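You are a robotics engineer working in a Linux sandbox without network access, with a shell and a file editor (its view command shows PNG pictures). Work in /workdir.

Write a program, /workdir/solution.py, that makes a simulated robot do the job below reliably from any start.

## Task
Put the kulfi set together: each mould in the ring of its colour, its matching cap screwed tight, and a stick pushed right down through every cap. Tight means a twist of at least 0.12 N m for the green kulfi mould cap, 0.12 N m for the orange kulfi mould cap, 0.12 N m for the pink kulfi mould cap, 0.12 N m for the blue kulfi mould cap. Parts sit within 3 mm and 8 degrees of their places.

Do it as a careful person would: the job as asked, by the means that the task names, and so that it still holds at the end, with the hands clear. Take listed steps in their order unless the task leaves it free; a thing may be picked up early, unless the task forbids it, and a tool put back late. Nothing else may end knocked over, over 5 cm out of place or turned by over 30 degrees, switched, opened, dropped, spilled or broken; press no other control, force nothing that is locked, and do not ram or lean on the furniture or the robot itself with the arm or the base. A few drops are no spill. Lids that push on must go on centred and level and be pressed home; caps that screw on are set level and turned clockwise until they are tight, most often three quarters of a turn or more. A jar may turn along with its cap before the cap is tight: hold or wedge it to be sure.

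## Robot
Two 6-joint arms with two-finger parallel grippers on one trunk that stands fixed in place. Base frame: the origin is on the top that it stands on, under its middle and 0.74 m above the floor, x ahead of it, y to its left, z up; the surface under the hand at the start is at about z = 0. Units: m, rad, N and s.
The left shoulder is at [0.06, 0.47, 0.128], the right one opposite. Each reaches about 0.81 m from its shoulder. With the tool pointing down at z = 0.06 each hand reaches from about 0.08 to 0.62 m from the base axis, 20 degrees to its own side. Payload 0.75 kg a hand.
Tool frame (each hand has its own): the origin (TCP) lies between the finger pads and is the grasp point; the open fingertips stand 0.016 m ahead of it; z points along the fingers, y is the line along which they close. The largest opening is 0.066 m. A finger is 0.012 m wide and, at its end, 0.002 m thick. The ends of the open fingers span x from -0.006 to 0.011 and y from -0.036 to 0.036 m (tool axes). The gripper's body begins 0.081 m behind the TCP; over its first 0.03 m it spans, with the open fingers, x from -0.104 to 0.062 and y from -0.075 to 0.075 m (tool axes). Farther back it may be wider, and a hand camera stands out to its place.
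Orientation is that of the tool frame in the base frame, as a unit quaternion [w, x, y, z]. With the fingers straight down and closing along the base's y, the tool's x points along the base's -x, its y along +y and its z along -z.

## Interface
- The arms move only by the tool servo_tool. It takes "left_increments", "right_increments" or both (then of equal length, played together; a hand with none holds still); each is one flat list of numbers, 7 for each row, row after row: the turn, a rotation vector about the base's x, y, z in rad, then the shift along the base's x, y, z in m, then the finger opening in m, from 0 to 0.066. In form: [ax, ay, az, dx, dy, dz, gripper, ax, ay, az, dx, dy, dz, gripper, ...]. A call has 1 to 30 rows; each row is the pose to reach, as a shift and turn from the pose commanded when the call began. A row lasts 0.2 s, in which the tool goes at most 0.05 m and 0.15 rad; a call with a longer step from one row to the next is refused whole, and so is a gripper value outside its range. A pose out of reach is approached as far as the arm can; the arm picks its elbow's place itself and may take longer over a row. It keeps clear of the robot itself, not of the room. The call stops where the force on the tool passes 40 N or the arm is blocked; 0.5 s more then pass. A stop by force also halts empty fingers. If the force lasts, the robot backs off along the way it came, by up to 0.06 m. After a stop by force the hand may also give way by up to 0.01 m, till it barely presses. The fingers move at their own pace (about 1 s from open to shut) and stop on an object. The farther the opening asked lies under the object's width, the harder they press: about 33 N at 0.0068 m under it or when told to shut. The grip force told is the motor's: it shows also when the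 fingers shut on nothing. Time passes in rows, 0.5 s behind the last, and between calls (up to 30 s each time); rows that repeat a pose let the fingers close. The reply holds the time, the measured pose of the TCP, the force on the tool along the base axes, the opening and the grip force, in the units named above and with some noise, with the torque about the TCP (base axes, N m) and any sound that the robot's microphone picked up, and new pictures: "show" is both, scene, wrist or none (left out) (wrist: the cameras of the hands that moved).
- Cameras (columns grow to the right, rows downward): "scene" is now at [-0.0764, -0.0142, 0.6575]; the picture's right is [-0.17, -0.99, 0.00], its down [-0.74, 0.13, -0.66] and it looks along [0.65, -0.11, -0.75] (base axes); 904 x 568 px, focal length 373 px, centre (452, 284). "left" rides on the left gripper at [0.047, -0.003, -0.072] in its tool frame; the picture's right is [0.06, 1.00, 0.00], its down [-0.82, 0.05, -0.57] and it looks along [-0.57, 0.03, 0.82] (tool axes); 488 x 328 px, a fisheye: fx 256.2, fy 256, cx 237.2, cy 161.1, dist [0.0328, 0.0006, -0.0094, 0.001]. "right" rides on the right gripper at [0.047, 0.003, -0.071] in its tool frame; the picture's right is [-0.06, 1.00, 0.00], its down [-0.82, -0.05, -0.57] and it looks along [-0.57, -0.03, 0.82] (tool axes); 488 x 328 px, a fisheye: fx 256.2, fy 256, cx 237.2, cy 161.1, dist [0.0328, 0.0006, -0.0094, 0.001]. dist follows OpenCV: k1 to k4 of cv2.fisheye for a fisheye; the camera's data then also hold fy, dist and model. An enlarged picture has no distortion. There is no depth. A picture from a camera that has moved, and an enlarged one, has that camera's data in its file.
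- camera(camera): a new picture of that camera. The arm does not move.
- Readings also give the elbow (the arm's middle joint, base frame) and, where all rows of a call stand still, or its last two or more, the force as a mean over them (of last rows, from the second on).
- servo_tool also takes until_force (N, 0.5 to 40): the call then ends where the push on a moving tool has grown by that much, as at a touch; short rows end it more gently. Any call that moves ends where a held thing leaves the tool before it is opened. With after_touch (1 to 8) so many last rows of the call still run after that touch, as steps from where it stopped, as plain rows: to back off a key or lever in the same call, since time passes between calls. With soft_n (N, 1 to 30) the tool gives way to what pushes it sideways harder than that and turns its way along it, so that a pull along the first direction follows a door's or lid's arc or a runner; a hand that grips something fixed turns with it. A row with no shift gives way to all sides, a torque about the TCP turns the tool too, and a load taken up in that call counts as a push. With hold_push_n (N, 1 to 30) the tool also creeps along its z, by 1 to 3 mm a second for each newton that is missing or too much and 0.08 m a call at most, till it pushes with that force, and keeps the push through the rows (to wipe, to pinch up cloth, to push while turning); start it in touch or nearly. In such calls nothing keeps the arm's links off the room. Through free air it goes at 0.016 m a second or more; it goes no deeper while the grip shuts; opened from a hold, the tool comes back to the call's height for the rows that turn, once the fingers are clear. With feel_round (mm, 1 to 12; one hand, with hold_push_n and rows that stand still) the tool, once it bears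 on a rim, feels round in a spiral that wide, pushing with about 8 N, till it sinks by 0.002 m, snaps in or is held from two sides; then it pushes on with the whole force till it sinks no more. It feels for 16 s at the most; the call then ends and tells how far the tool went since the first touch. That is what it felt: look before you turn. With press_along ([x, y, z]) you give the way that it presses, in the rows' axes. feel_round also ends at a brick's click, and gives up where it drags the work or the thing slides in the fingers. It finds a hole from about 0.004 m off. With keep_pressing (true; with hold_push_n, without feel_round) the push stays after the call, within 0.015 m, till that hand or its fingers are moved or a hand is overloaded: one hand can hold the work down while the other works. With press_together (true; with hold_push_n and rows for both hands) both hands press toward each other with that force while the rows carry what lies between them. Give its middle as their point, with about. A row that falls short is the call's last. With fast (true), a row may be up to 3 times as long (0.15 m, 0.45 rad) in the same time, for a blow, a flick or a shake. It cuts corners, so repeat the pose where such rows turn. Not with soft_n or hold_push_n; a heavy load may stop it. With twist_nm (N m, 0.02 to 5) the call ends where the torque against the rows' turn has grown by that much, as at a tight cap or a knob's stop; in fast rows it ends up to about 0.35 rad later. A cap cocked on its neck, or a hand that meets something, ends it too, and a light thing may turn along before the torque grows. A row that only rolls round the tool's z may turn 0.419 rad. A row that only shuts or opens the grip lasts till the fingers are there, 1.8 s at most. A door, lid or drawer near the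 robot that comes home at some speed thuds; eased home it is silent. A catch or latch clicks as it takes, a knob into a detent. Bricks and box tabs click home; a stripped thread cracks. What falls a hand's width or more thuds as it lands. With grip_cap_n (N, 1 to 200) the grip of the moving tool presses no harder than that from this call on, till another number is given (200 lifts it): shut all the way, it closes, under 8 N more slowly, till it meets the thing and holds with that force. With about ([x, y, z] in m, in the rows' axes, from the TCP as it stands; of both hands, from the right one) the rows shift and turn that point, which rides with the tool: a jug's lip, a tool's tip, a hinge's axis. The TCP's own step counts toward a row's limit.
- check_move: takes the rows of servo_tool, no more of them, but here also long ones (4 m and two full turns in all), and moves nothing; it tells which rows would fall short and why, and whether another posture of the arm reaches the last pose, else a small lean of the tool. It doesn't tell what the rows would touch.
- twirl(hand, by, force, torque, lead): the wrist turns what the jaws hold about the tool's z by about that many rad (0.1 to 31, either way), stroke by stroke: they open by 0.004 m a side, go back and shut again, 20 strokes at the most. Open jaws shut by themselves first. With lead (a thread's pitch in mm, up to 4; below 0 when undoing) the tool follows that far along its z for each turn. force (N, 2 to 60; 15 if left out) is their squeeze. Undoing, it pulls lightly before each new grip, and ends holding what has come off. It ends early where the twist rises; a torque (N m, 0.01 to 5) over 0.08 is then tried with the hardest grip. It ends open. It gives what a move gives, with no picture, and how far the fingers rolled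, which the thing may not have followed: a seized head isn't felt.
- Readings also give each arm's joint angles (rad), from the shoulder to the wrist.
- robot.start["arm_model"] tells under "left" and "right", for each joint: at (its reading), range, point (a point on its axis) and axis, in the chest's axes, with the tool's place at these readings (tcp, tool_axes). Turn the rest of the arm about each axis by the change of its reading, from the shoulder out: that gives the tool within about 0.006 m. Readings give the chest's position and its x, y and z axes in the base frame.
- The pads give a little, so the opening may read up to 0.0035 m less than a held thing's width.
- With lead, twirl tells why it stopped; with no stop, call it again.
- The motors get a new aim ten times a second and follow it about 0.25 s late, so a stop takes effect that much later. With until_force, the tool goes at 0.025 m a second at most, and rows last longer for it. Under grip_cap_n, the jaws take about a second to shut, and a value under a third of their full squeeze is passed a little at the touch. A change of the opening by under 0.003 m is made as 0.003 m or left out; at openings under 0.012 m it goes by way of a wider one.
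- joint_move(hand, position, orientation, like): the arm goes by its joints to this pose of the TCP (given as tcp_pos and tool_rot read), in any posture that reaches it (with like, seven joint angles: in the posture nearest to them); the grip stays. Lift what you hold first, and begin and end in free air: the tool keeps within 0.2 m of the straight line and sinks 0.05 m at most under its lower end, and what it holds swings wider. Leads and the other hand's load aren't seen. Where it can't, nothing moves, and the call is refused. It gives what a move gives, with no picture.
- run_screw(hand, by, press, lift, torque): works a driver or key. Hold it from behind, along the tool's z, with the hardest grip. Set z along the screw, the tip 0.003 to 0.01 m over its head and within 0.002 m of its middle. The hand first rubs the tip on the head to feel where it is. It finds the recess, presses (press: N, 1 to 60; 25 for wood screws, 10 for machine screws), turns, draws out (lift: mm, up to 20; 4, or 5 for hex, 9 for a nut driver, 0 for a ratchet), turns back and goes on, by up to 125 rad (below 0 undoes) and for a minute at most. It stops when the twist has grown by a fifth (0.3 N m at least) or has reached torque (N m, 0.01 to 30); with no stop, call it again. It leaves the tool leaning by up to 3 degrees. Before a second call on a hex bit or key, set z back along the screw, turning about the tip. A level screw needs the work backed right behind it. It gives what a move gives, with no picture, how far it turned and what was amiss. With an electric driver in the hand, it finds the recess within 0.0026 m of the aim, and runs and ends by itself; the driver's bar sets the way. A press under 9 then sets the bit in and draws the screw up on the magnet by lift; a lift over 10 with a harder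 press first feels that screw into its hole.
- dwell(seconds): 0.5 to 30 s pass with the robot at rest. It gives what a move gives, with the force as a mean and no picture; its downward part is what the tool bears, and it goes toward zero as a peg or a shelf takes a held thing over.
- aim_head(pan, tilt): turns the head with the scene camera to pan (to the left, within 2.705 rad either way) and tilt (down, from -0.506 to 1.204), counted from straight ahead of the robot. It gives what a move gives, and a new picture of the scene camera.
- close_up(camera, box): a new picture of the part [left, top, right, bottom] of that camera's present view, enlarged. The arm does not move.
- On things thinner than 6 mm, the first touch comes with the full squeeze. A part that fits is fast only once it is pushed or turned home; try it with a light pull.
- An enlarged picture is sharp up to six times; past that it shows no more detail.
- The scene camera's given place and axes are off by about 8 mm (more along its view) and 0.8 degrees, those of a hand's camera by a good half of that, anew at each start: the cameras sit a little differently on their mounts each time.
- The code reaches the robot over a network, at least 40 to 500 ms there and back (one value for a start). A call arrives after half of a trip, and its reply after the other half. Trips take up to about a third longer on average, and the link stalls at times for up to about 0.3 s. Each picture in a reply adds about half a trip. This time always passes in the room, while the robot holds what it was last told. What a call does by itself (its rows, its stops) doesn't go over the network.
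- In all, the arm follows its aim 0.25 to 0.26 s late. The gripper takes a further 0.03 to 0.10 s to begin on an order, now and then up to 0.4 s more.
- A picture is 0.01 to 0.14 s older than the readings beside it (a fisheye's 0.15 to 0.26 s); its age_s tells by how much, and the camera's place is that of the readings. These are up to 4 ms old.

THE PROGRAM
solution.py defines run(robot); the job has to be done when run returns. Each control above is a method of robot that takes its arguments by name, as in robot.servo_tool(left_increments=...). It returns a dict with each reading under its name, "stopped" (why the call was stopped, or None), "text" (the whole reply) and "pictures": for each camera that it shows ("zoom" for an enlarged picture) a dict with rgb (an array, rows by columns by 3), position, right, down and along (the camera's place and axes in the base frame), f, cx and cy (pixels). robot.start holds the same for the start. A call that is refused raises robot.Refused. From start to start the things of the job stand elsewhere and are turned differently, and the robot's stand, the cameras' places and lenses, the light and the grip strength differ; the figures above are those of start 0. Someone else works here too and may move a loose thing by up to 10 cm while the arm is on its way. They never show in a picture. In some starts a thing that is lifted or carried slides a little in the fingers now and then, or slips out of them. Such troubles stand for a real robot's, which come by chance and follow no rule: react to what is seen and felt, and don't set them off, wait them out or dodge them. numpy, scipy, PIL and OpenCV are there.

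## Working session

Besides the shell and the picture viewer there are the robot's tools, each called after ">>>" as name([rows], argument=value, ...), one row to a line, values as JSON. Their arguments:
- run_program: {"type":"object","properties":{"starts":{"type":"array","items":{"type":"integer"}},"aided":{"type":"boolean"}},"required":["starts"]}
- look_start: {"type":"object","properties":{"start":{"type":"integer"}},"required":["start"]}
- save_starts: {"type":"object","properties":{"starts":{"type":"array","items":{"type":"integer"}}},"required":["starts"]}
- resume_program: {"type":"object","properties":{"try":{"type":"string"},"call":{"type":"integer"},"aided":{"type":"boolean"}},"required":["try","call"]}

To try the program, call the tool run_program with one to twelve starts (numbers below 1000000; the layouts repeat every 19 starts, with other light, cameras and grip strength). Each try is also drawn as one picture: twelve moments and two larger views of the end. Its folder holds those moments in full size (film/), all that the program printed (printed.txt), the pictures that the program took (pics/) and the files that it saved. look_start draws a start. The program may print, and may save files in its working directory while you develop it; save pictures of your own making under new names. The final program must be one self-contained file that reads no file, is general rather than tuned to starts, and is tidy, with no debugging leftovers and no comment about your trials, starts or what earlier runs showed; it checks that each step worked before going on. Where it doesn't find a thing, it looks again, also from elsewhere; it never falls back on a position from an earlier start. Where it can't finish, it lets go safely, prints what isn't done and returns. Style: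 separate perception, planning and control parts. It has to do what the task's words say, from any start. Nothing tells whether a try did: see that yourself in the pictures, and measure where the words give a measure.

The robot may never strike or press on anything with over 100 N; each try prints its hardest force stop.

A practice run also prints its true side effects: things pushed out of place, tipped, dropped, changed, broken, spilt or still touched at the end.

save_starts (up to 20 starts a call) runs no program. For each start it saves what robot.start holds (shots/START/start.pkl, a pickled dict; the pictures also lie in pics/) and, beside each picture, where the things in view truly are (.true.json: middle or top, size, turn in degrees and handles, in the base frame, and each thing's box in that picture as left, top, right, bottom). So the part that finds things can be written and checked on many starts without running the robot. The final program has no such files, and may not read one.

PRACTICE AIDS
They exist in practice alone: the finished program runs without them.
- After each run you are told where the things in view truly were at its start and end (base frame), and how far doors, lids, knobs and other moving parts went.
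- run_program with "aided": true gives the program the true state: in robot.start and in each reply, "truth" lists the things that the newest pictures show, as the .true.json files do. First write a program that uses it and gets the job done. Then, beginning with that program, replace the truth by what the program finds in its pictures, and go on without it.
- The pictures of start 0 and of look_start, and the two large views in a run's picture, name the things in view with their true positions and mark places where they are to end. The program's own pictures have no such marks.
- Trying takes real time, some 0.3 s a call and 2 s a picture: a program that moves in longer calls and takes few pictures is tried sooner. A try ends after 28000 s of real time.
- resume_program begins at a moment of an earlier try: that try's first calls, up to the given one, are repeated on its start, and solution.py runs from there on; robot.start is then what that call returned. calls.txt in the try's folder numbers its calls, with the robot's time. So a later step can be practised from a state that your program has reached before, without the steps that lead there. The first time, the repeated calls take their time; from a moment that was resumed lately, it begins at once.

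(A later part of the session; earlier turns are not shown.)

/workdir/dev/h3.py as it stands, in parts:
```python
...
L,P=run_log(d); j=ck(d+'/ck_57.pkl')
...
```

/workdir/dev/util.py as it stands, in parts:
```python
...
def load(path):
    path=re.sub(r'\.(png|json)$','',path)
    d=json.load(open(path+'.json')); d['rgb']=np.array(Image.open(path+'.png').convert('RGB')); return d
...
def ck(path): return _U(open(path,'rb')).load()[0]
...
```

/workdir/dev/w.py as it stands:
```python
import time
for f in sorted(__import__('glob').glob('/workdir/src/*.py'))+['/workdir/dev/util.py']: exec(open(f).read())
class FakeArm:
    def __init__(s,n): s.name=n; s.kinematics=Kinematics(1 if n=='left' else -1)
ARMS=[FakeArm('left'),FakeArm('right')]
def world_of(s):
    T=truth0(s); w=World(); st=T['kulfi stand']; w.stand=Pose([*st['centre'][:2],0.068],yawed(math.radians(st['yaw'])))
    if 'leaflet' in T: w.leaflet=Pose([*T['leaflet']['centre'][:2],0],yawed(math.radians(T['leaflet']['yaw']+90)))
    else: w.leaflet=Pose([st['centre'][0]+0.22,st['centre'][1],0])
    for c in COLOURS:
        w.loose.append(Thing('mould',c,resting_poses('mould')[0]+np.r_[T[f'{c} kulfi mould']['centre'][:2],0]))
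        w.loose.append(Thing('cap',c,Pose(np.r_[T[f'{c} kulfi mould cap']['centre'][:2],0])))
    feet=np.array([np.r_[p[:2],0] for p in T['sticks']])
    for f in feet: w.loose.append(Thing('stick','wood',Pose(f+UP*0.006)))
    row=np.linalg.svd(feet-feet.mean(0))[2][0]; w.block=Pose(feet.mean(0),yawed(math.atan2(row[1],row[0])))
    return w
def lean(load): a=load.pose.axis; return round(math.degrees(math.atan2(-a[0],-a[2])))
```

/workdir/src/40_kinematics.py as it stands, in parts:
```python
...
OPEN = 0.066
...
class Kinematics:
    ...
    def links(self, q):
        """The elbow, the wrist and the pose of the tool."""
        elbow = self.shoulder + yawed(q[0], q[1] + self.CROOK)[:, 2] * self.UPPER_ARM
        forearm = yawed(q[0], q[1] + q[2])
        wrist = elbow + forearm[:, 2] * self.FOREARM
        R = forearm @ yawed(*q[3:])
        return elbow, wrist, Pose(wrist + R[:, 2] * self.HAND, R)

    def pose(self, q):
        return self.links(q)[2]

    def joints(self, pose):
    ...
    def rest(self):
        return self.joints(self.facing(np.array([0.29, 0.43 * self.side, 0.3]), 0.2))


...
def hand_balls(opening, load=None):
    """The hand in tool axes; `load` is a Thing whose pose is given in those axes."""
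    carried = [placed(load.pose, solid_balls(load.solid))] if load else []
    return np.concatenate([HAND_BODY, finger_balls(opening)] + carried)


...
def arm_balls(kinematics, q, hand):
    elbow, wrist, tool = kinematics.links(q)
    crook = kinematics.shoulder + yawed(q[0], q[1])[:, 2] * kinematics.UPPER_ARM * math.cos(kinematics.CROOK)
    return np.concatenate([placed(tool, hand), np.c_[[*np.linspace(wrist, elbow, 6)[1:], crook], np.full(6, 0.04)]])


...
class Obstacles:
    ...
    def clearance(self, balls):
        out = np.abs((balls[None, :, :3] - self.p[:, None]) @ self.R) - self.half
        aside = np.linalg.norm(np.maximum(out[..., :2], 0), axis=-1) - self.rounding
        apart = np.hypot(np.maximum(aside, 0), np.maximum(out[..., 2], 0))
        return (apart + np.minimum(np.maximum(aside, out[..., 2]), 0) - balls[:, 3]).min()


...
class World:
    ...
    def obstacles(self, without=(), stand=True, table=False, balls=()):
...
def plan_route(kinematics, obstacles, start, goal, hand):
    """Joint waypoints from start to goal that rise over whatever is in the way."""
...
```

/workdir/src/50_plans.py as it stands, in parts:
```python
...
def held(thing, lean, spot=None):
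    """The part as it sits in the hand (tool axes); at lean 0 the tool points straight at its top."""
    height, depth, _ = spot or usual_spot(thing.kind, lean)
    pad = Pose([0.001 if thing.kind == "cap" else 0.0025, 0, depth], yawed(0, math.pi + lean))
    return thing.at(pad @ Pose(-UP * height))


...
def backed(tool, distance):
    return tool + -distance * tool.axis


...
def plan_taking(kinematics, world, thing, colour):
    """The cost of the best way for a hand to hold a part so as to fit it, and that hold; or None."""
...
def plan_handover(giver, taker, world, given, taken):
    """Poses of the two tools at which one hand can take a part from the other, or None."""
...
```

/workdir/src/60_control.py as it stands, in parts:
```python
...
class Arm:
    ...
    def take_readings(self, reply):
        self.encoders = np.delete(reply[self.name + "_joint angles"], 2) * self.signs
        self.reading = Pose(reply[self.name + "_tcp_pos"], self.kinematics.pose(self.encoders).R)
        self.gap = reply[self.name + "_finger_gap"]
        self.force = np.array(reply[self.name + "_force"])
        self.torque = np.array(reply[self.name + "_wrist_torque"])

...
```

>>> run_program(starts=[133,145,146,147,148,149], aided=true)

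```text
start 133: the program ran to its end; ended at 1534 s after 922 calls; force stops 0; side effects: none; picture: runs/033_start133/film.png
truly, at the start (base frame, m): kulfi stand middle [0.326, -0.035, 0.034], turned 87.0 degrees; green kulfi mould middle [0.336, -0.267, 0.051], turned -89.0 degrees; kulfi stick middle [0.198, -0.005, 0.079], turned -121.0 degrees; orange kulfi mould middle [0.353, 0.212, 0.051], turned -120.0 degrees; kulfi stick middle [0.179, -0.036, 0.079], turned -121.0 degrees; pink kulfi mould middle [0.487, 0.19, 0.051], turned -51.0 degrees; kulfi stick middle [0.16, -0.066, 0.079], turned -121.0 degrees; blue kulfi mould middle [0.36, -0.387, 0.051], turned -52.0 degrees; kulfi stick middle [0.142, -0.097, 0.079], turned -121.0 degrees; green kulfi mould cap middle [0.209, 0.149, 0.01], turned 156.0 degrees; orange kulfi mould cap middle [0.276, -0.441, 0.01], turned 9.0 degrees; pink kulfi mould cap middle [0.158, -0.196, 0.01], turned 125.0 degrees; blue kulfi mould cap middle [0.287, 0.306, 0.01], turned 172.0 degrees; leaflet middle [0.531, -0.152, 0.133], turned -94.0 degrees; stick block middle [0.169, -0.049, 0.018], turned -121.0 degrees
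truly, at the end (base frame, m): kulfi stand middle [0.326, -0.035, 0.034], turned 87.0 degrees; green kulfi mould middle [0.318, -0.154, 0.061], turned 31.0 degrees; kulfi stick middle [0.328, 0.008, 0.087], turned -97.0 degrees; orange kulfi mould middle [0.323, -0.076, 0.061], turned -71.0 degrees; kulfi stick middle [0.323, -0.077, 0.087], turned -87.0 degrees; pink kulfi mould middle [0.328, 0.007, 0.061], turned 28.0 degrees; kulfi stick middle [0.409, 0.025, 0.008], turned 154.0 degrees; blue kulfi mould middle [0.334, 0.085, 0.061], turned -29.0 degrees; kulfi stick middle [0.318, -0.155, 0.087], turned -161.0 degrees; green kulfi mould cap middle [0.318, -0.154, 0.111], turned 3.0 degrees; orange kulfi mould cap middle [0.323, -0.076, 0.111], turned -77.0 degrees; pink kulfi mould cap middle [0.328, 0.007, 0.111], turned -169.0 degrees; blue kulfi mould cap middle [0.334, 0.085, 0.111], turned 158.0 degrees; leaflet middle [0.531, -0.152, 0.133], turned -94.0 degrees
...............................................................................................................................................................................................................................................................................................................................................................................................................................................................................................................................................................................................................................................................................................................................................................................................................................................................................................................................................................................................................................................................................................................................................................................................................................................................................................................................................................................................................................................................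....................................................................................................................................................................................................................................................................................................................................................................................................................................................................................................................................................................................................................................................................................................................................................................................................................................................................................................................................................................................................................................................................................................................................

start 145: the program ran to its end; ended at 1503 s after 842 calls; force stops 0; side effects: none; picture: runs/033_start145/film.png
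truly, at the start (base frame, m): kulfi stand middle [0.25, 0.0, 0.034], turned -90.0 degrees; green kulfi mould middle [0.309, -0.265, 0.051], turned -78.0 degrees; kulfi stick middle [0.121, 0.063, 0.079], turned -96.0 degrees; orange kulfi mould middle [0.331, 0.263, 0.051], turned -117.0 degrees; kulfi stick middle [0.117, 0.027, 0.079], turned -96.0 degrees; pink kulfi mould middle [0.276, 0.388, 0.051], turned -85.0 degrees; kulfi stick middle [0.114, -0.008, 0.079], turned -96.0 degrees; blue kulfi mould middle [0.419, -0.282, 0.051], turned -99.0 degrees; kulfi stick middle [0.11, -0.044, 0.079], turned -96.0 degrees; green kulfi mould cap middle [0.031, 0.158, 0.01], turned -46.0 degrees; orange kulfi mould cap middle [0.218, -0.352, 0.01], turned 170.0 degrees; pink kulfi mould cap middle [0.15, -0.227, 0.01], turned -155.0 degrees; blue kulfi mould cap middle [0.128, 0.202, 0.01], turned -69.0 degrees; leaflet middle [0.511, -0.005, 0.133], turned -93.0 degrees
truly, at the end (base frame, m): kulfi stand middle [0.25, 0.0, 0.034], turned -90.0 degrees; green kulfi mould middle [0.251, 0.121, 0.061], turned -16.0 degrees; kulfi stick middle [0.251, 0.122, 0.087], turned -29.0 degrees; orange kulfi mould middle [0.249, 0.041, 0.061], turned 53.0 degrees; kulfi stick middle [0.248, 0.041, 0.087], turned -101.0 degrees; pink kulfi mould middle [0.25, -0.041, 0.061], turned 34.0 degrees; kulfi stick middle [0.249, -0.121, 0.087], turned -170.0 degrees; blue kulfi mould middle [0.25, -0.12, 0.061], turned -122.0 degrees; kulfi stick middle [0.251, -0.04, 0.087], turned -151.0 degrees; green kulfi mould cap middle [0.251, 0.121, 0.111], turned -33.0 degrees; orange kulfi mould cap middle [0.249, 0.041, 0.111], turned -49.0 degrees; pink kulfi mould cap middle [0.25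, -0.041, 0.111], turned 159.0 degrees; blue kulfi mould cap middle [0.25, -0.12, 0.111], turned 143.0 degrees
.................................................................................................................................................................................................................................................................................................................................................................................................................................................................................................................................................................................................................................................................................................................................................................................................................................................................................................................................................................................................................................................................................................................................................................................................................................................................................................................................................................................................................................................................................................................................................................................................................................................................................................................................................................................................................................................................................................................................................................................................................................................................................................................................................................................................................................................................................................................................................................................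..................................................................................................................................................................................................................

start 146: the program ran to its end; ended at 1274 s after 781 calls; force stops 0; side effects: none; picture: runs/033_start146/film.png
truly, at the start (base frame, m): kulfi stand middle [0.339, -0.061, 0.034], turned -76.0 degrees; green kulfi mould middle [0.347, -0.289, 0.051], turned -89.0 degrees; kulfi stick middle [0.176, 0.008, 0.079], turned -103.0 degrees; orange kulfi mould middle [0.408, 0.168, 0.051], turned -73.0 degrees; kulfi stick middle [0.168, -0.027, 0.079], turned -103.0 degrees; pink kulfi mould middle [0.412, 0.305, 0.051], turned -62.0 degrees; kulfi stick middle [0.16, -0.062, 0.079], turned -103.0 degrees; blue kulfi mould middle [0.463, -0.375, 0.051], turned -74.0 degrees; kulfi stick middle [0.152, -0.097, 0.079], turned -103.0 degrees; green kulfi mould cap middle [0.125, 0.165, 0.01], turned -68.0 degrees; orange kulfi mould cap middle [0.312, -0.526, 0.01], turned 158.0 degrees; pink kulfi mould cap middle [0.118, -0.264, 0.01], turned -115.0 degrees; blue kulfi mould cap middle [0.231, 0.277, 0.01], turned 22.0 degrees; leaflet middle [0.58, -0.057, 0.133], turned -86.0 degrees; stick block middle [0.162, -0.042, 0.018], turned -103.0 degrees
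truly, at the end (base frame, m): kulfi stand middle [0.339, -0.061, 0.034], turned -76.0 degrees; green kulfi mould middle [0.311, 0.056, 0.061], turned -173.0 degrees; kulfi stick middle [0.312, 0.056, 0.087], turned -94.0 degrees; orange kulfi mould middle [0.33, -0.02, 0.061], turned -56.0 degrees; kulfi stick middle [0.368, -0.178, 0.087], turned -133.0 degrees; pink kulfi mould middle [0.348, -0.099, 0.061], turned 40.0 degrees; kulfi stick middle [0.349, -0.098, 0.087], turned -93.0 degrees; blue kulfi mould middle [0.368, -0.177, 0.061], turned -138.0 degrees; kulfi stick middle [0.33, -0.021, 0.087], turned -154.0 degrees; green kulfi mould cap middle [0.311, 0.056, 0.111], turned -65.0 degrees; orange kulfi mould cap middle [0.33, -0.02, 0.111], turned -75.0 degrees; pink kulfi mould cap middle [0.348, -0.099, 0.111], turned -104.0 degrees; blue kulfi mould cap middle [0.368, -0.177, 0.111], turned 114.0 degrees
.......................................................................................................................................................................................................................................................................................................................................................................................................................................................................................................................................................................................................................................................................................................................................................................................................................................................................................................................................................................................................................................................................................................................................................................................................................................................................................................................................................................................................................................................................................................................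............................................................................................................................................................................................................................................................................................................................................................................................................................................................................................................................................................................................................................................................................................................................................................................................................................................................................................................................................................................................................................................................................

start 147: the program ran to its end; ended at 309 s after 172 calls; force stops 0; side effects: kulfi green is still touched; picture: runs/033_start147/film.png
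truly, at the start (base frame, m): kulfi stand middle [0.386, -0.109, 0.034], turned -98.0 degrees; green kulfi mould middle [0.44, -0.34, 0.051], turned -123.0 degrees; kulfi stick middle [0.201, 0.024, 0.079], turned -78.0 degrees; orange kulfi mould middle [0.302, 0.123, 0.051], turned -104.0 degrees; kulfi stick middle [0.208, -0.011, 0.079], turned -78.0 degrees; pink kulfi mould middle [0.312, 0.255, 0.051], turned -94.0 degrees; kulfi stick middle [0.216, -0.046, 0.079], turned -78.0 degrees; blue kulfi mould middle [0.431, -0.444, 0.051], turned -74.0 degrees; kulfi stick middle [0.223, -0.082, 0.079], turned -78.0 degrees; green kulfi mould cap middle [0.214, 0.14, 0.01], turned 64.0 degrees; orange kulfi mould cap middle [0.314, -0.493, 0.01], turned -131.0 degrees; pink kulfi mould cap middle [0.162, -0.239, 0.01], turned 4.0 degrees; blue kulfi mould cap middle [0.236, 0.276, 0.01], turned 30.0 degrees; stick block middle [0.21, -0.027, 0.018], turned -78.0 degrees; leaflet middle [0.61, -0.085, 0.133], turned -90.0 degrees
truly, at the end (base frame, m): kulfi stand middle [0.376, -0.104, 0.034], turned -96.0 degrees; green kulfi mould middle [0.234, -0.009, 0.328], turned -95.0 degrees; kulfi stick middle [0.201, 0.024, 0.079], turned -78.0 degrees; orange kulfi mould middle [0.302, 0.123, 0.051], turned -104.0 degrees; kulfi stick middle [0.208, -0.011, 0.079], turned -78.0 degrees; pink kulfi mould middle [0.313, 0.255, 0.051], turned -94.0 degrees; kulfi stick middle [0.216, -0.046, 0.079], turned -78.0 degrees; blue kulfi mould middle [0.431, -0.444, 0.051], turned -74.0 degrees; kulfi stick middle [0.223, -0.082, 0.079], turned -78.0 degrees; green kulfi mould cap middle [0.214, 0.14, 0.01], turned 64.0 degrees; orange kulfi mould cap middle [0.314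, -0.493, 0.01], turned -131.0 degrees; pink kulfi mould cap middle [0.162, -0.239, 0.01], turned 4.0 degrees; blue kulfi mould cap middle [0.236, 0.276, 0.01], turned 30.0 degrees; stick block middle [0.21, -0.027, 0.018], turned -78.0 degrees; leaflet middle [0.61, -0.085, 0.133], turned -90.0 degrees
...............................................................................................................................................................................................................................................................................................................................................................................................................................................................................................................................................................................................................................................................................................................................................................................................................................................................................................................................................................................................................................................................................................................................................................................................................................................................................................................................................................................................................................................................................................................................................................................................................................................................................................................................................................................................................................................................................................................................................................................................................................................................................................................................................................................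....................................................................................................................................................................................................................................................................................................................................................................................................................

start 148: the program ran to its end; ended at 1588 s after 829 calls; force stops 0; side effects: none; picture: runs/033_start148/film.png
truly, at the start (base frame, m): kulfi stand middle [0.297, -0.092, 0.034], turned -90.0 degrees; green kulfi mould middle [0.423, -0.292, 0.051], turned -89.0 degrees; kulfi stick middle [0.136, -0.102, 0.079], turned -95.0 degrees; orange kulfi mould middle [0.33, 0.162, 0.051], turned -68.0 degrees; kulfi stick middle [0.133, -0.138, 0.079], turned -95.0 degrees; pink kulfi mould middle [0.387, 0.243, 0.051], turned -109.0 degrees; kulfi stick middle [0.13, -0.174, 0.079], turned -95.0 degrees; blue kulfi mould middle [0.327, -0.348, 0.051], turned -109.0 degrees; kulfi stick middle [0.127, -0.21, 0.079], turned -95.0 degrees; green kulfi mould cap middle [0.148, 0.017, 0.01], turned 54.0 degrees; orange kulfi mould cap middle [0.239, -0.52, 0.01], turned -104.0 degrees; pink kulfi mould cap middle [0.149, -0.348, 0.01], turned -106.0 degrees; blue kulfi mould cap middle [0.117, 0.24, 0.01], turned 100.0 degrees; leaflet middle [0.479, -0.025, 0.133], turned -88.0 degrees; stick block middle [0.129, -0.154, 0.018], turned -95.0 degrees
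truly, at the end (base frame, m): kulfi stand middle [0.297, -0.092, 0.034], turned -90.0 degrees; green kulfi mould middle [0.298, 0.027, 0.061], turned 54.0 degrees; kulfi stick middle [0.297, -0.212, 0.087], turned -132.0 degrees; orange kulfi mould middle [0.296, -0.053, 0.061], turned 25.0 degrees; kulfi stick middle [0.296, -0.133, 0.087], turned -156.0 degrees; pink kulfi mould middle [0.297, -0.133, 0.061], turned -4.0 degrees; kulfi stick middle [0.296, -0.054, 0.087], turned -157.0 degrees; blue kulfi mould middle [0.297, -0.211, 0.061], turned 4.0 degrees; kulfi stick middle [0.298, 0.026, 0.087], turned -80.0 degrees; green kulfi mould cap middle [0.298, 0.027, 0.111], turned -131.0 degrees; orange kulfi mould cap middle [0.296, -0.053, 0.111], turned -40.0 degrees; pink kulfi mould cap middle [0.297, -0.133, 0.111], turned 105.0 degrees; blue kulfi mould cap middle [0.297, -0.211, 0.111], turned 56.0 degrees; stick block middle [0.129, -0.157, 0.018], turned -95.0 degrees
.......................................................................................................................................................................................................................................................................................................................................................................................................................................................................................................................................................................................................................................................................................................................................................................................................................................................................................................................................................................................................................................................................................................................................................................................................................................................................................................................................................................................................................................................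............................................................................................................................................................................................................................................................................................................................................................................................................................................................................................................................................................................................................................................................................................................................................................................................................................................................................................................................................................................................................................................................................................................................................

start 149: the program ran to its end; ended at 1387 s after 794 calls; force stops 0; side effects: none; picture: runs/033_start149/film.png
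truly, at the start (base frame, m): kulfi stand middle [0.362, -0.053, 0.034], turned -93.0 degrees; green kulfi mould middle [0.382, -0.298, 0.051], turned -103.0 degrees; kulfi stick middle [0.235, -0.057, 0.079], turned -108.0 degrees; orange kulfi mould middle [0.495, 0.184, 0.051], turned -111.0 degrees; kulfi stick middle [0.224, -0.092, 0.079], turned -108.0 degrees; pink kulfi mould middle [0.433, 0.33, 0.051], turned -64.0 degrees; kulfi stick middle [0.212, -0.126, 0.079], turned -108.0 degrees; blue kulfi mould middle [0.457, -0.382, 0.051], turned -93.0 degrees; kulfi stick middle [0.201, -0.16, 0.079], turned -108.0 degrees; green kulfi mould cap middle [0.235, 0.159, 0.01], turned 74.0 degrees; orange kulfi mould cap middle [0.389, -0.457, 0.01], turned -103.0 degrees; pink kulfi mould cap middle [0.159, -0.36, 0.01], turned -116.0 degrees; blue kulfi mould cap middle [0.18, 0.255, 0.01], turned -16.0 degrees; stick block middle [0.217, -0.106, 0.018], turned -108.0 degrees; leaflet middle [0.579, -0.101, 0.133], turned -81.0 degrees
truly, at the end (base frame, m): kulfi stand middle [0.362, -0.053, 0.034], turned -93.0 degrees; green kulfi mould middle [0.369, 0.066, 0.061], turned -136.0 degrees; kulfi stick middle [0.369, 0.066, 0.087], turned -88.0 degrees; orange kulfi mould middle [0.363, -0.014, 0.061], turned -32.0 degrees; kulfi stick middle [0.356, -0.174, 0.087], turned -95.0 degrees; pink kulfi mould middle [0.361, -0.094, 0.061], turned -163.0 degrees; kulfi stick middle [0.36, -0.094, 0.087], turned -98.0 degrees; blue kulfi mould middle [0.357, -0.174, 0.061], turned 7.0 degrees; kulfi stick middle [0.363, -0.014, 0.087], turned -92.0 degrees; green kulfi mould cap middle [0.369, 0.066, 0.111], turned 76.0 degrees; orange kulfi mould cap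 middle [0.363, -0.014, 0.111], turned -64.0 degrees; pink kulfi mould cap middle [0.361, -0.094, 0.111], turned -129.0 degrees; blue kulfi mould cap middle [0.357, -0.174, 0.111], turned 157.0 degrees; stick block middle [0.213, -0.122, 0.018], turned -108.0 degrees
....................................................................................................................................................................................................................................................................................................................................................................................................................................................................................................................................................................................................................................................................................................................................................................................................................................................................................................................................................................................................................................................................................................................................................................................................................................................................................................................................................................................................................................................................................................................................................................................................................................................................................................................................................................................................................................................................................................................................................................................................................................................................................................................................................................................................................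...............................................................................................................................................................................................................................................................................................................................................................................
```

```bash
cd /workdir; cp dev/solution_batch4.py solution.py; for s in 133 145 146 147 148 149; do echo "=== $s"; grep -E "STAGE|Setback|CRASH|ABORT|Not done|together|OK2|NO moved|TIGHT|LET GO|stopped" runs/033_start$s/printed.txt | cut -c1-190; done
```

```text
=== 133
STAGE {('mould', np.str_('pink')): 'lay', ('mould', np.str_('blue')): 'tight', ('cap', np.str_('green')): 'lay', ('stick', np.str_('orange')): 'lay'}
#185 STAGE lay pink mould
#185 LET GO pink mould
#194 STAGE tight mould pink
#194 TIGHT left pink mould Spot(height=0.09, depth=0.008, width=0.043) tool lean 40.3 at [490.7 112.9  22.7]
#244 STAGE tight mould blue
#244 TIGHT right blue mould Spot(height=0.02, depth=0.008, width=0.026) tool lean 0.4 at [ 361.  -384.6   40.8]
#303 STAGE lay green cap
#303 LET GO green cap
#312 STAGE tight cap green
#312 TIGHT left green cap Spot(height=0.0175, depth=0.0135, width=0.013) tool lean 10.1 at [316.7 181.4   5.8]
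   # 398 servo_tool ['stopped in row 3 (right hand): the torque grew by the amount asked; the commanded pose is now the measured one']
   # 410 servo_tool ['stopped in row 3 (right hand): the torque grew by the amount asked; the commanded pose is now the measured one']
   # 478 servo_tool ['stopped in row 12 (right hand): the torque grew by the amount asked; the commanded pose is now the measured one']
   # 489 servo_tool ['stopped in row 12 (right hand): the torque grew by the amount asked; the commanded pose is now the measured one']
   # 547 servo_tool ['stopped in row 23 (right hand): the torque grew by the amount asked; the commanded pose is now the measured one']
   # 555 servo_tool ['stopped in row 3 (right hand): the torque grew by the amount asked; the commanded pose is now the measured one']
   # 626 servo_tool ['stopped in row 3 (left hand): the torque grew by the amount asked; the commanded pose is now the measured one']
   # 635 servo_tool ['stopped in row 3 (left hand): the torque grew by the amount asked; the commanded pose is now the measured one']
#690 STAGE lay stick
#690 LET GO stick
#703 STAGE tight stick orange
#703 TIGHT right stick Spot(height=0.133, depth=0.014, width=0.005) tool lean 0.8 at [176.3 -35.8  78.5]
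Setback: there is no way to get the stick to its ring
Setback: there is no way to get the stick to its ring
Setback: there is no way to get the stick to its ring
Setback: there is no way to get the stick to its ring
Setback: there is no way to get the stick to its ring
Setback: there is no way to get the stick to its ring
Not done: the stick at the blue ring
=== 145
STAGE {('mould', np.str_('orange')): 'lay', ('mould', np.str_('green')): 'tight', ('cap', np.str_('pink')): 'tight', ('stick', np.str_('blue')): 'lay'}
#54 STAGE tight mould green
#54 TIGHT right green mould Spot(height=0.02, depth=0.008, width=0.026) tool lean 0.5 at [ 306.9 -267.6   41.3]
#114 STAGE lay orange mould
#114 LET GO orange mould
#123 STAGE tight mould orange
#123 TIGHT right orange mould Spot(height=0.057, depth=0.008, width=0.044) tool lean 7.7 at [364.5 -60.1  21.4]
   # 324 servo_tool ['stopped in row 3 (left hand): the torque grew by the amount asked; the commanded pose is now the measured one']
   # 339 servo_tool ['stopped in row 3 (left hand): the torque grew by the amount asked; the commanded pose is now the measured one']
   # 406 servo_tool ['stopped in row 15 (right hand): the torque grew by the amount asked; the commanded pose is now the measured one']
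   # 415 servo_tool ['stopped in row 18 (right hand): the torque grew by the amount asked; the commanded pose is now the measured one']
#421 STAGE tight cap pink
#421 TIGHT right pink cap Spot(height=0.0175, depth=0.0135, width=0.013) tool lean 0.1 at [ 148.6 -230.4    5.7]
   # 454 servo_tool ['heard: thud', 'stopped in row 7 (right hand): the held thing left the tool; the commanded pose is now the measured one']
Setback: stopped in row 7 (right hand): the held thing left the tool; the commanded pose is now the measured one
   # 524 servo_tool ['stopped in row 3 (right hand): the torque grew by the amount asked; the commanded pose is now the measured one']
   # 534 servo_tool ['stopped in row 3 (right hand): the torque grew by the amount asked; the commanded pose is now the measured one']
   # 622 servo_tool ['stopped in row 3 (right hand): the torque grew by the amount asked; the commanded pose is now the measured one']
   # 630 servo_tool ['stopped in row 3 (right hand): the torque grew by the amount asked; the commanded pose is now the measured one']
#753 STAGE lay stick
#753 LET GO stick
#762 STAGE tight stick blue
#762 TIGHT right stick Spot(height=0.04, depth=0.014, width=0.005) tool lean 0.0 at [ 299.2 -227.7    3. ]
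The kulfi set is put together
=== 146
STAGE {('mould', 'green'): 'other', ('mould', 'orange'): 'own', ('mould', 'pink'): 'own', ('mould', 'blue'): 'lay', ('cap', np.str_('blue')): 'lay'}
#68 STAGE no way to set down on the stand
#113 STAGE no way to set down on the stand
#163 STAGE no way to set down on the stand
#209 STAGE lay blue mould
#209 LET GO blue mould
#218 STAGE tight mould blue
#218 TIGHT right blue mould Spot(height=0.09, depth=0.008, width=0.043) tool lean 4.2 at [ 224.5 -107.5   21.2]
   # 347 servo_tool ['stopped in row 3 (left hand): the torque grew by the amount asked; the commanded pose is now the measured one']
   # 359 servo_tool ['stopped in row 3 (left hand): the torque grew by the amount asked; the commanded pose is now the measured one']
   # 420 servo_tool ['stopped in row 22 (right hand): the torque grew by the amount asked; the commanded pose is now the measured one']
   # 429 servo_tool ['stopped in row 3 (right hand): the torque grew by the amount asked; the commanded pose is now the measured one']
   # 488 servo_tool ['stopped in row 27 (right hand): the torque grew by the amount asked; the commanded pose is now the measured one']
   # 499 servo_tool ['stopped in row 3 (right hand): the torque grew by the amount asked; the commanded pose is now the measured one']
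#518 STAGE lay blue cap
#518 LET GO blue cap
#527 STAGE tight cap blue
#527 TIGHT left blue cap Spot(height=0.0175, depth=0.0135, width=0.013) tool lean 9.8 at [442.1  74.4   6.2]
   # 617 servo_tool ['stopped in row 8 (right hand): the torque grew by the amount asked; the commanded pose is now the measured one']
   # 628 servo_tool ['stopped in row 3 (right hand): the torque grew by the amount asked; the commanded pose is now the measured one']
The kulfi set is put together
=== 147
STAGE {('mould', 'green'): 'other', ('mould', 'orange'): 'other', ('mould', 'pink'): 'other', ('mould', 'blue'): 'lay', ('cap', np.str_('blue')): 'lay'}
#131 STAGE no way to set down on the stand
   # 136 servo_tool ['the left forearm leant on something, up to 21 N', 'stopped in row 29 (left hand): the arm was blocked; the commanded pose is now the measured one']
Setback: stopped in row 29 (left hand): the arm was blocked; the commanded pose is now the measured one
Setback: a place is out of reach
Setback: a place is out of reach
Setback: a place is out of reach
Setback: a place is out of reach
Setback: a place is out of reach
Setback: a place is out of reach
Setback: a place is out of reach
Setback: a place is out of reach
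Setback: a place is out of reach
Setback: a place is out of reach
Setback: a place is out of reach
Setback: a place is out of reach
Setback: a place is out of reach
Setback: a place is out of reach
Setback: a place is out of reach
Setback: a place is out of reach
Setback: a place is out of reach
Setback: a place is out of reach
Setback: a place is out of reach
Setback: a place is out of reach
Setback: a place is out of reach
Setback: a place is out of reach
Setback: a place is out of reach
Setback: a place is out of reach
Setback: a place is out of reach
Setback: a place is out of reach
Setback: a place is out of reach
Setback: a place is out of reach
Setback: a place is out of reach
Setback: a place is out of reach
Setback: a place is out of reach
Setback: a place is out of reach
Setback: a place is out of reach
Setback: a place is out of reach
Setback: a place is out of reach
Not done: the mould at the green ring
Not done: the mould at the orange ring
Not done: the mould at the pink ring
Not done: the mould at the blue ring
Not done: the cap at the green ring
Not done: the cap at the orange ring
Not done: the cap at the pink ring
Not done: the cap at the blue ring
Not done: the stick at the green ring
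Not done: the stick at the orange ring
Not done: the stick at the pink ring
Not done: the stick at the blue ring
=== 148
STAGE {('mould', 'green'): 'between', ('mould', 'orange'): 'own', ('mould', 'pink'): 'own', ('mould', 'blue'): 'lay', ('cap', np.str_('pink')): 'lay'}
#68 STAGE no way to set down on the stand
#115 STAGE no way to set down on the stand
#166 STAGE no way to set down on the stand
#213 STAGE lay blue mould
#213 LET GO blue mould
#222 STAGE tight mould blue
#222 TIGHT right blue mould Spot(height=0.02, depth=0.008, width=0.026) tool lean 0.8 at [ 205.1 -251.7   41.3]
   # 237 servo_tool ['heard: thud', 'stopped in row 8 (right hand): the held thing left the tool; the commanded pose is now the measured one']
Setback: stopped in row 8 (right hand): the held thing left the tool; the commanded pose is now the measured one
   # 374 servo_tool ['stopped in row 19 (left hand): the torque grew by the amount asked; the commanded pose is now the measured one']
   # 384 servo_tool ['stopped in row 4 (left hand): the torque grew by the amount asked; the commanded pose is now the measured one']
   # 466 servo_tool ['stopped in row 3 (right hand): the torque grew by the amount asked; the commanded pose is now the measured one']
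   # 475 servo_tool ['stopped in row 3 (right hand): the torque grew by the amount asked; the commanded pose is now the measured one']
#494 STAGE lay pink cap
#494 LET GO pink cap
#503 STAGE tight cap pink
#503 TIGHT right pink cap Spot(height=0.0175, depth=0.0135, width=0.013) tool lean 0.2 at [ 253.7 -331.1    6.5]
   # 517 servo_tool ['stopped in row 20 (right hand): the held thing left the tool; the commanded pose is now the measured one']
Setback: stopped in row 20 (right hand): the held thing left the tool; the commanded pose is now the measured one
   # 576 servo_tool ['stopped in row 30 (right hand): the torque grew by the amount asked; the commanded pose is now the measured one']
   # 585 servo_tool ['stopped in row 10 (right hand): the torque grew by the amount asked; the commanded pose is now the measured one']
   # 670 servo_tool ['stopped in row 14 (right hand): the torque grew by the amount asked; the commanded pose is now the measured one']
   # 679 servo_tool ['stopped in row 3 (right hand): the torque grew by the amount asked; the commanded pose is now the measured one']
#768   see stick OK2 moved [ -6.3  12.4 -11.5] turn 1.3 sup1 0.05 share 0.99 err ([-6.5, -0.5, -12.6], 'tilt', 1.3, 2)
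The kulfi set is put together
=== 149
STAGE {('mould', 'green'): 'other', ('mould', 'orange'): 'other', ('mould', 'pink'): 'other', ('mould', 'blue'): 'lay', ('cap', np.str_('pink')): 'lay'}
#68 STAGE no way to set down on the stand
#117 STAGE no way to set down on the stand
#162 STAGE no way to set down on the stand
#207 STAGE lay blue mould
#207 LET GO blue mould
#216 STAGE tight mould blue
#216 TIGHT left blue mould Spot(height=0.02, depth=0.008, width=0.026) tool lean 0.4 at [249.   30.4  41.7]
   # 322 servo_tool ['stopped in row 4 (left hand): the torque grew by the amount asked; the commanded pose is now the measured one']
   # 330 servo_tool ['stopped in row 3 (left hand): the torque grew by the amount asked; the commanded pose is now the measured one']
   # 384 servo_tool ['stopped in row 19 (right hand): the torque grew by the amount asked; the commanded pose is now the measured one']
   # 394 servo_tool ['stopped in row 14 (right hand): the torque grew by the amount asked; the commanded pose is now the measured one']
#414 STAGE lay pink cap
#414 LET GO pink cap
#423 STAGE tight cap pink
#423 TIGHT left pink cap Spot(height=0.0175, depth=0.0135, width=0.013) tool lean 0.1 at [258.6 162.9   6.4]
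   # 503 servo_tool ['stopped in row 4 (right hand): the torque grew by the amount asked; the commanded pose is now the measured one']
   # 513 servo_tool ['stopped in row 3 (right hand): the torque grew by the amount asked; the commanded pose is now the measured one']
   # 596 servo_tool ['stopped in row 15 (right hand): the torque grew by the amount asked; the commanded pose is now the measured one']
   # 605 servo_tool ['stopped in row 3 (right hand): the torque grew by the amount asked; the commanded pose is now the measured one']
#730   see stick OK2 moved [  7.2  16.9 -14.5] turn 2.0 sup1 0.07 share 1.00 err ([2.3, 8.3, -16.2], 'tilt', 3.0, 2)
Setback: the fingers missed the stick
#745   see stick OK2 moved [  3.5  14.3 -14.9] turn 1.9 sup1 0.04 share 1.00 err ([0.6, 5.8, -15.5], 'tilt', 4.1, 3)
Setback: the fingers missed the stick
#766   see stick OK2 moved [  4.1  11.2 -10.3] turn 1.5 sup1 0.05 share 1.00 err ([0.3, 2.8, -11.5], 'tilt', 3.5, 3)
The kulfi set is put together
```

```bash
cd /workdir && grep -v "^\.\.\.\|^$" runs/033_start147/printed.txt | tail -70 | cut -c1-220
```

```text
Setback: a place is out of reach
#153 withdraw
#154 (setback in) withdraw leaned ['withdraw', 'retreat', 'leaned']
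Setback: a place is out of reach
#154 withdraw
#155 (setback in) withdraw leaned ['withdraw', 'retreat', 'leaned']
Setback: a place is out of reach
#155 withdraw
#156 (setback in) withdraw leaned ['withdraw', 'retreat', 'leaned']
Setback: a place is out of reach
#156 withdraw
#157 (setback in) withdraw leaned ['withdraw', 'retreat', 'leaned']
Setback: a place is out of reach
#157 withdraw
#158 (setback in) withdraw leaned ['withdraw', 'retreat', 'leaned']
Setback: a place is out of reach
#158 withdraw
#159 (setback in) withdraw leaned ['withdraw', 'retreat', 'leaned']
Setback: a place is out of reach
#159 withdraw
#160 (setback in) withdraw leaned ['withdraw', 'retreat', 'leaned']
Setback: a place is out of reach
#160 withdraw
#161 (setback in) withdraw leaned ['withdraw', 'retreat', 'leaned']
Setback: a place is out of reach
#161 withdraw
#162 (setback in) withdraw leaned ['withdraw', 'retreat', 'leaned']
Setback: a place is out of reach
#162 withdraw
#163 (setback in) withdraw leaned ['withdraw', 'retreat', 'leaned']
Setback: a place is out of reach
#163 withdraw
#164 (setback in) withdraw leaned ['withdraw', 'retreat', 'leaned']
Setback: a place is out of reach
#164 withdraw
#165 (setback in) withdraw leaned ['withdraw', 'retreat', 'leaned']
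Setback: a place is out of reach
#165 withdraw
#166 (setback in) withdraw leaned ['withdraw', 'retreat', 'leaned']
Setback: a place is out of reach
#166 withdraw
#167 (setback in) withdraw leaned ['withdraw', 'retreat', 'leaned']
Setback: a place is out of reach
#167 withdraw
#168 (setback in) withdraw leaned ['withdraw', 'retreat', 'leaned']
Setback: a place is out of reach
#168 withdraw
#169 (setback in) withdraw leaned ['withdraw', 'retreat', 'leaned']
Setback: a place is out of reach
#169 withdraw
#170 (setback in) withdraw leaned ['withdraw', 'retreat', 'leaned']
Setback: a place is out of reach
#170 withdraw
#171 (setback in) withdraw leaned ['withdraw', 'retreat', 'leaned']
Setback: a place is out of reach
#171 withdraw
#172 (setback in) withdraw leaned ['withdraw', 'retreat', 'leaned']
Stopped: a place is out of reach
Not done: the mould at the green ring
Not done: the mould at the orange ring
Not done: the mould at the pink ring
Not done: the mould at the blue ring
Not done: the cap at the green ring
Not done: the cap at the orange ring
Not done: the cap at the pink ring
Not done: the cap at the blue ring
Not done: the stick at the green ring
Not done: the stick at the orange ring
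Not done: the stick at the pink ring
Not done: the stick at the blue ring
```

```bash
cd /workdir && grep -v "^\.\.\.\|^$" runs/033_start147/printed.txt | sed -n 1,62p | cut -c1-240
```

```text
STAGE {('mould', 'green'): 'other', ('mould', 'orange'): 'other', ('mould', 'pink'): 'other', ('mould', 'blue'): 'lay', ('cap', np.str_('blue')): 'lay'}
#9 parts ['ws^195,18', 'ws^219,-89', 'ws^212,-53', 'ws^203,-17', 'gmv441,-349', 'gc^208,136', 'oc^313,-506', 'omv296,119', 'pmv305,253', 'pc^157,-249', 'bmv432,-455', 'bc^228,274'] done 0 fitted 0 leaflet [620. -88.   0.] [0.61, -0.085, 0.1
#54 calibrated ('left', array([ 0.9, -0. , -0.5, -2.6,  0.3, -0.9]), array([ 48. ,  -2.8, -73. ])) ('right', array([-1.6, -0.2,  0.3,  2.9, -0.2,  1.3]), array([ 49.7,   0.3, -81.7])) [-5.1 -8.6 13.7]
#54 checkpoint 54
#55   stand [ 388.3 -110.4   68. ] -97.3
#55   stack green {}
#55   stack orange {}
#55   stack pink {}
#55   stack blue {}
#56 parts ['ws^226,-85', 'ws^203,21', 'ws^211,-13', 'ws^219,-49', 'gmv444,-342', 'gc^217,138', 'oc^318,-495', 'omv304,121', 'pmv313,253', 'pc^166,-243', 'bmv435,-446', 'bc^238,275'] done 0 fitted 0 leaflet [628. -88.   0.] [0.61, -0.085, 0.
#56 DRAG orange [-15.3  12.9  -0. ]
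#60   ring orange OK shift [1.8 0.  0.4] sup 0.706 48.0 48 0.0
#69 checkpoint 69
#70   stand [ 384.2 -108.    68. ] -96.2
#70   stack green {}
#70   stack orange {}
#70   stack pink {}
#70   stack blue {}
#71 parts ['ws^219,-49', 'ws^211,-13', 'ws^204,21', 'ws^226,-85', 'gmv444,-342', 'gc^217,138', 'oc^318,-495', 'omv304,121', 'pmv313,253', 'pc^166,-242', 'bmv435,-446', 'bc^238,275'] done 0 fitted 0 leaflet [620. -80.   0.] [0.61, -0.085, 0.
#71 DRAG orange [-15.    5.5  -0. ]
#75   ring orange OK shift [ 1.7 -0.2  0.2] sup 0.703 48.0 48 0.0
#85 checkpoint 85
#86   stand [ 379.5 -107.1   68. ] -95.2
#86   stack green {}
#86   stack orange {}
#86   stack pink {}
#86   stack blue {}
#87 parts ['ws^203,21', 'ws^211,-13', 'ws^219,-49', 'ws^226,-85', 'gmv444,-342', 'gc^217,138', 'oc^318,-495', 'omv304,121', 'pmv313,253', 'pc^166,-242', 'bmv435,-446', 'bc^238,275'] done 0 fitted 0 leaflet [620. -80.   0.] [0.61, -0.085, 0.
#87 DRAG pink [-10.3  12.3  -0. ]
#91   ring pink OK shift [ 0.9 -0.1  0.4] sup 0.792 48.0 48 0.0
#101 checkpoint 101
#102   stand [ 378.9 -106.2   68. ] -95.3
#102   stack green {}
#102   stack orange {}
#102   stack pink {}
#102   stack blue {}
#103 parts ['ws^219,-49', 'ws^203,21', 'ws^211,-13', 'ws^226,-85', 'gmv444,-342', 'gc^217,138', 'oc^318,-495', 'omv304,121', 'pmv313,253', 'pc^166,-242', 'bmv435,-446', 'bc^238,275'] done 0 fitted 0 leaflet [620. -80.   0.] [0.61, -0.085, 0
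#103 DRAG pink [-6.  10.4 -0. ]
#107   ring pink OK shift [ 0.6 -0.2  0.1] sup 0.813 48.0 48 0.0
#117 checkpoint 117
#118   stand [ 378.9 -105.4   68. ] -95.3
#118   stack green {}
#118   stack orange {}
#118   stack pink {}
#118   stack blue {}
#119 parts ['ws^211,-13', 'ws^204,21', 'ws^219,-49', 'ws^226,-85', 'gmv444,-342', 'gc^217,138', 'oc^318,-495', 'omv304,121', 'pmv313,253', 'pc^166,-242', 'bmv435,-446', 'bc^238,275'] done 0 fitted 0 leaflet [620. -88.   0.] [0.61, -0.085, 0
#119 ==== DO fit_mould green t 216.7 real 426
#123   see green mould OK moved [-3.3  0.1  0.3] turn 0.6 sup1 0.15 share 0.99 err ([1.3, -2.3, -1.8], 'tilt', 0.4, 180)
#126   see green mould OK moved [0.1 0.  0.2] turn 0.1 sup1 0.18 share 0.99 err ([1.4, -2.2, -1.6], 'tilt', 0.6, 180)
#128 grasped right green mould pad [ 2.4 -0.   0.1] lean (-179.9, 0.2) gap 0.0437 q [ 0.32  0.3   1.82  0.    1.02 -0.92] lead [-3.3 -5.7 -3.9  3.2  3.4  0.4] est [ -9.8  -1.7  -4.3 -13.8  -3.4   0.6]
#131   see green mould OK moved [ 0.9  2.1 -1.6] turn 0.6 sup1 0.20 share 1.00 err ([1.3, -0.5, -3.7], 'tilt', 0.5, 179)
#131   in hand right green mould pad [ 0.1 -0.2  1.7] lean (-179.2, 0.2) gap 0.0437
#131 STAGE no way to set down on the stand
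#131 handover
#135   see green mould OK moved [-0.2  1.5 -1.7] turn 0.9 sup1 0.13 share 0.97 err ([4.4, 4.7, -2.6], 'tilt', 45.6, 135)
#135   in hand right green mould pad [0.3 0.  4. ] lean (179.9, 0.4) gap 0.0437
   # 136 servo_tool ['the left forearm leant on something, up to 21 N', 'stopped in row 29 (left hand): the arm was blocked; the commanded pose is now the measured one']
#136 (setback in) fit_mould aim_along ['fit_mould', 'seat_mould', 'fetch', 'pass_on', 'hand_over', 'grasp', 'move', 'travel', 'travel', 'glide', 'aim_along']
Setback: stopped in row 29 (left hand): the arm was blocked; the commanded pose is now the measured one
#136 withdraw
#137 (setback in) withdraw leaned ['withdraw', 'retreat', 'leaned']
Setback: a place is out of reach
```

View /workdir/runs/033_start147/film.png

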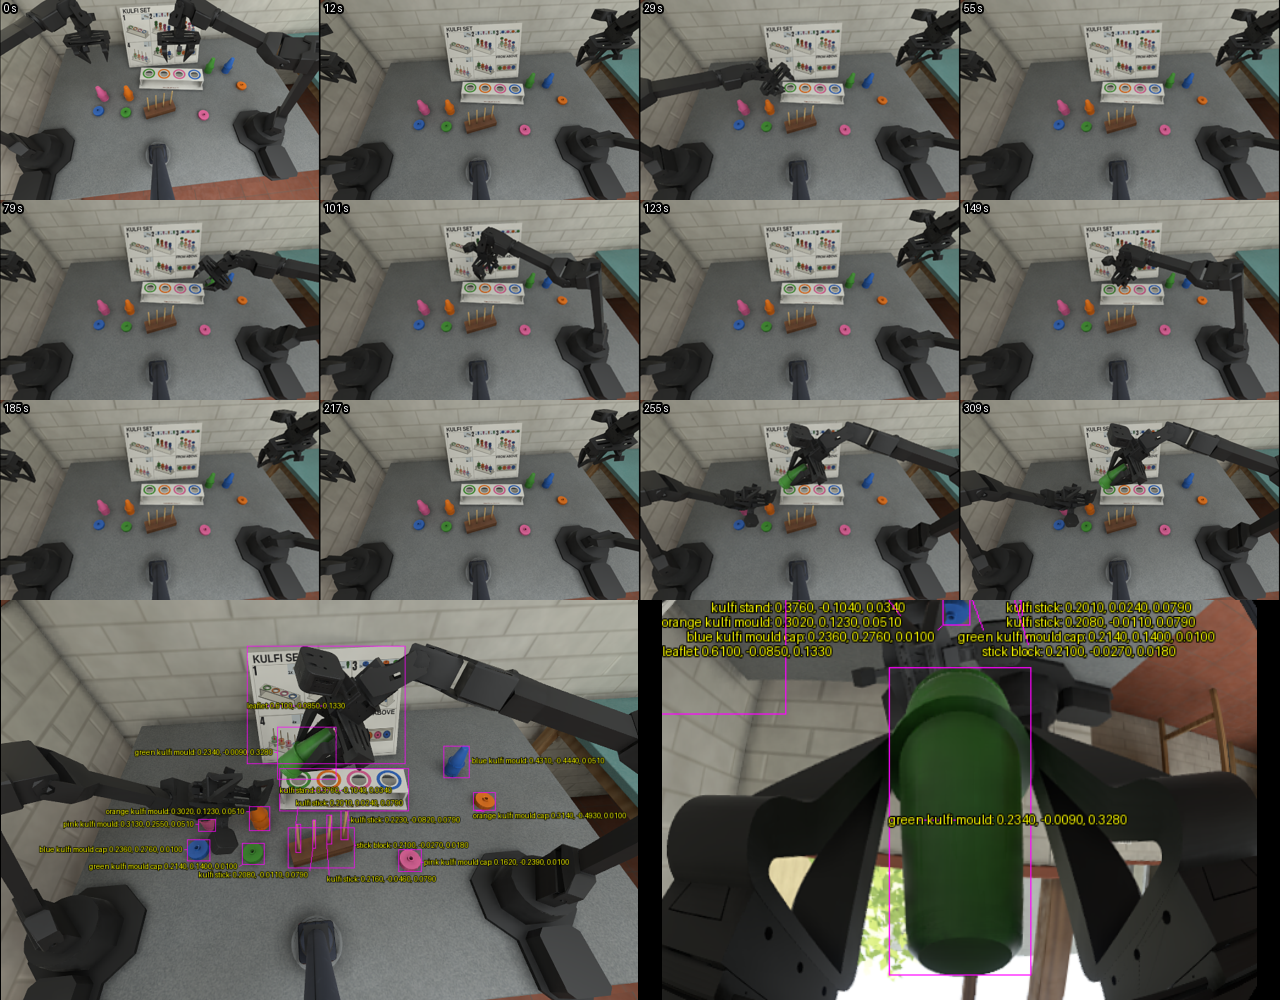

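```bash
cd /workdir && cat > dev/r4.py <<'EOF'
exec(open('/workdir/dev/w.py').read())
d='/workdir/runs/033_start147'; L=pickle.load(open(d+'/log.pkl','rb')); j=ck(d+'/ck_117.pkl'); w=j.world
print([(str(t),t.middle) for t in w.loose if t.kind=='mould'])
left,right=j.arms
for a in j.arms: a.take_readings(L[135][2])
obs=w.obstacles([t for t in w.loose if str(t)=='green mould'],table=True)
b=arm_balls(left.kinematics,left.joints,left.balls); print('left q',left.joints,'aim',L[135][4]['left'],'clear',obs.clearance(b),left.pose.p,left.pose.axis)
print(left.kinematics.links(left.joints)[:2])
g=[t for t in w.loose if str(t)=='green mould'][0]; w.loose.remove(g)
given=held(g,math.pi); taking=plan_taking(left.kinematics,w,given,'green'); print('taking',taking[0],lean(taking[1]))
tools=plan_handover(right.kinematics,left.kinematics,w,given,taking[1])
for k,t,ld in ((right.kinematics,tools[0],given),(left.kinematics,tools[1],None)):
    for back in (0,0.05,0.095):
        q=k.joints(backed(t,back)); print(k.side,back,q,obs.clearance(arm_balls(k,q,hand_balls(OPEN))))
q=left.kinematics.joints(backed(tools[1],0.095)); route=plan_route(left.kinematics,obs,left.kinematics.rest(),q,hand_balls(OPEN))
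for a,b in zip([left.kinematics.rest()]+route,route): print(b,min(obs.clearance(arm_balls(left.kinematics,x,hand_balls(OPEN))) for x in np.linspace(a,b,30)))
EOF
python dev/r4.py
```

```text
[('green mould', array([ 0.4448, -0.3424,  0.0408])), ('orange mould', array([0.3041, 0.1213, 0.0419])), ('pink mould', array([0.3137, 0.2535, 0.0421])), ('blue mould', array([ 0.4353, -0.4462,  0.0407]))]
left q [-0.796   0.4347  2.2017 -2.3525  1.9729 -1.561 ] aim [-0.8241  0.4484  2.2206 -2.3512  1.9715 -1.5755] clear -0.014990667649691175 [0.2472 0.0921 0.2437] [-0.2023 -0.7269  0.6562]
(array([0.1861, 0.3412, 0.375 ]), array([0.2877, 0.2374, 0.1125]))
taking 1.9681193011926994 10
-1 0 [ 1.0715  0.0599  1.3749  0.4073  1.0248 -0.8502] 0.14532438846054718
-1 0.05 [ 1.0223 -0.0236  1.3569  0.4184  1.1372 -0.8543] 0.15742280230051994
-1 0.095 [ 0.97   -0.0832  1.3149  0.4347  1.2506 -0.8582] 0.17035237739276993
1 0 [-0.9648  0.3756  2.0122 -2.5495  1.7116 -1.6898] 0.03884761237906168
1 0.05 [-0.885   0.412   2.1189 -2.478   1.8569 -1.6456] 0.0233078233586407
1 0.095 [-0.8036  0.4665  2.1929 -2.3896  1.982  -1.591 ] -0.018513694595109983
[-0.1722 -0.5153  1.8243  0.      1.6326 -0.    ] 0.08467006881546085
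[-0.8036  0.4665  2.1929 -2.3896  1.982  -1.591 ] -0.018513694595109983
[-0.8036  0.4665  2.1929 -2.3896  1.982  -1.591 ] -0.018513694595109983
```

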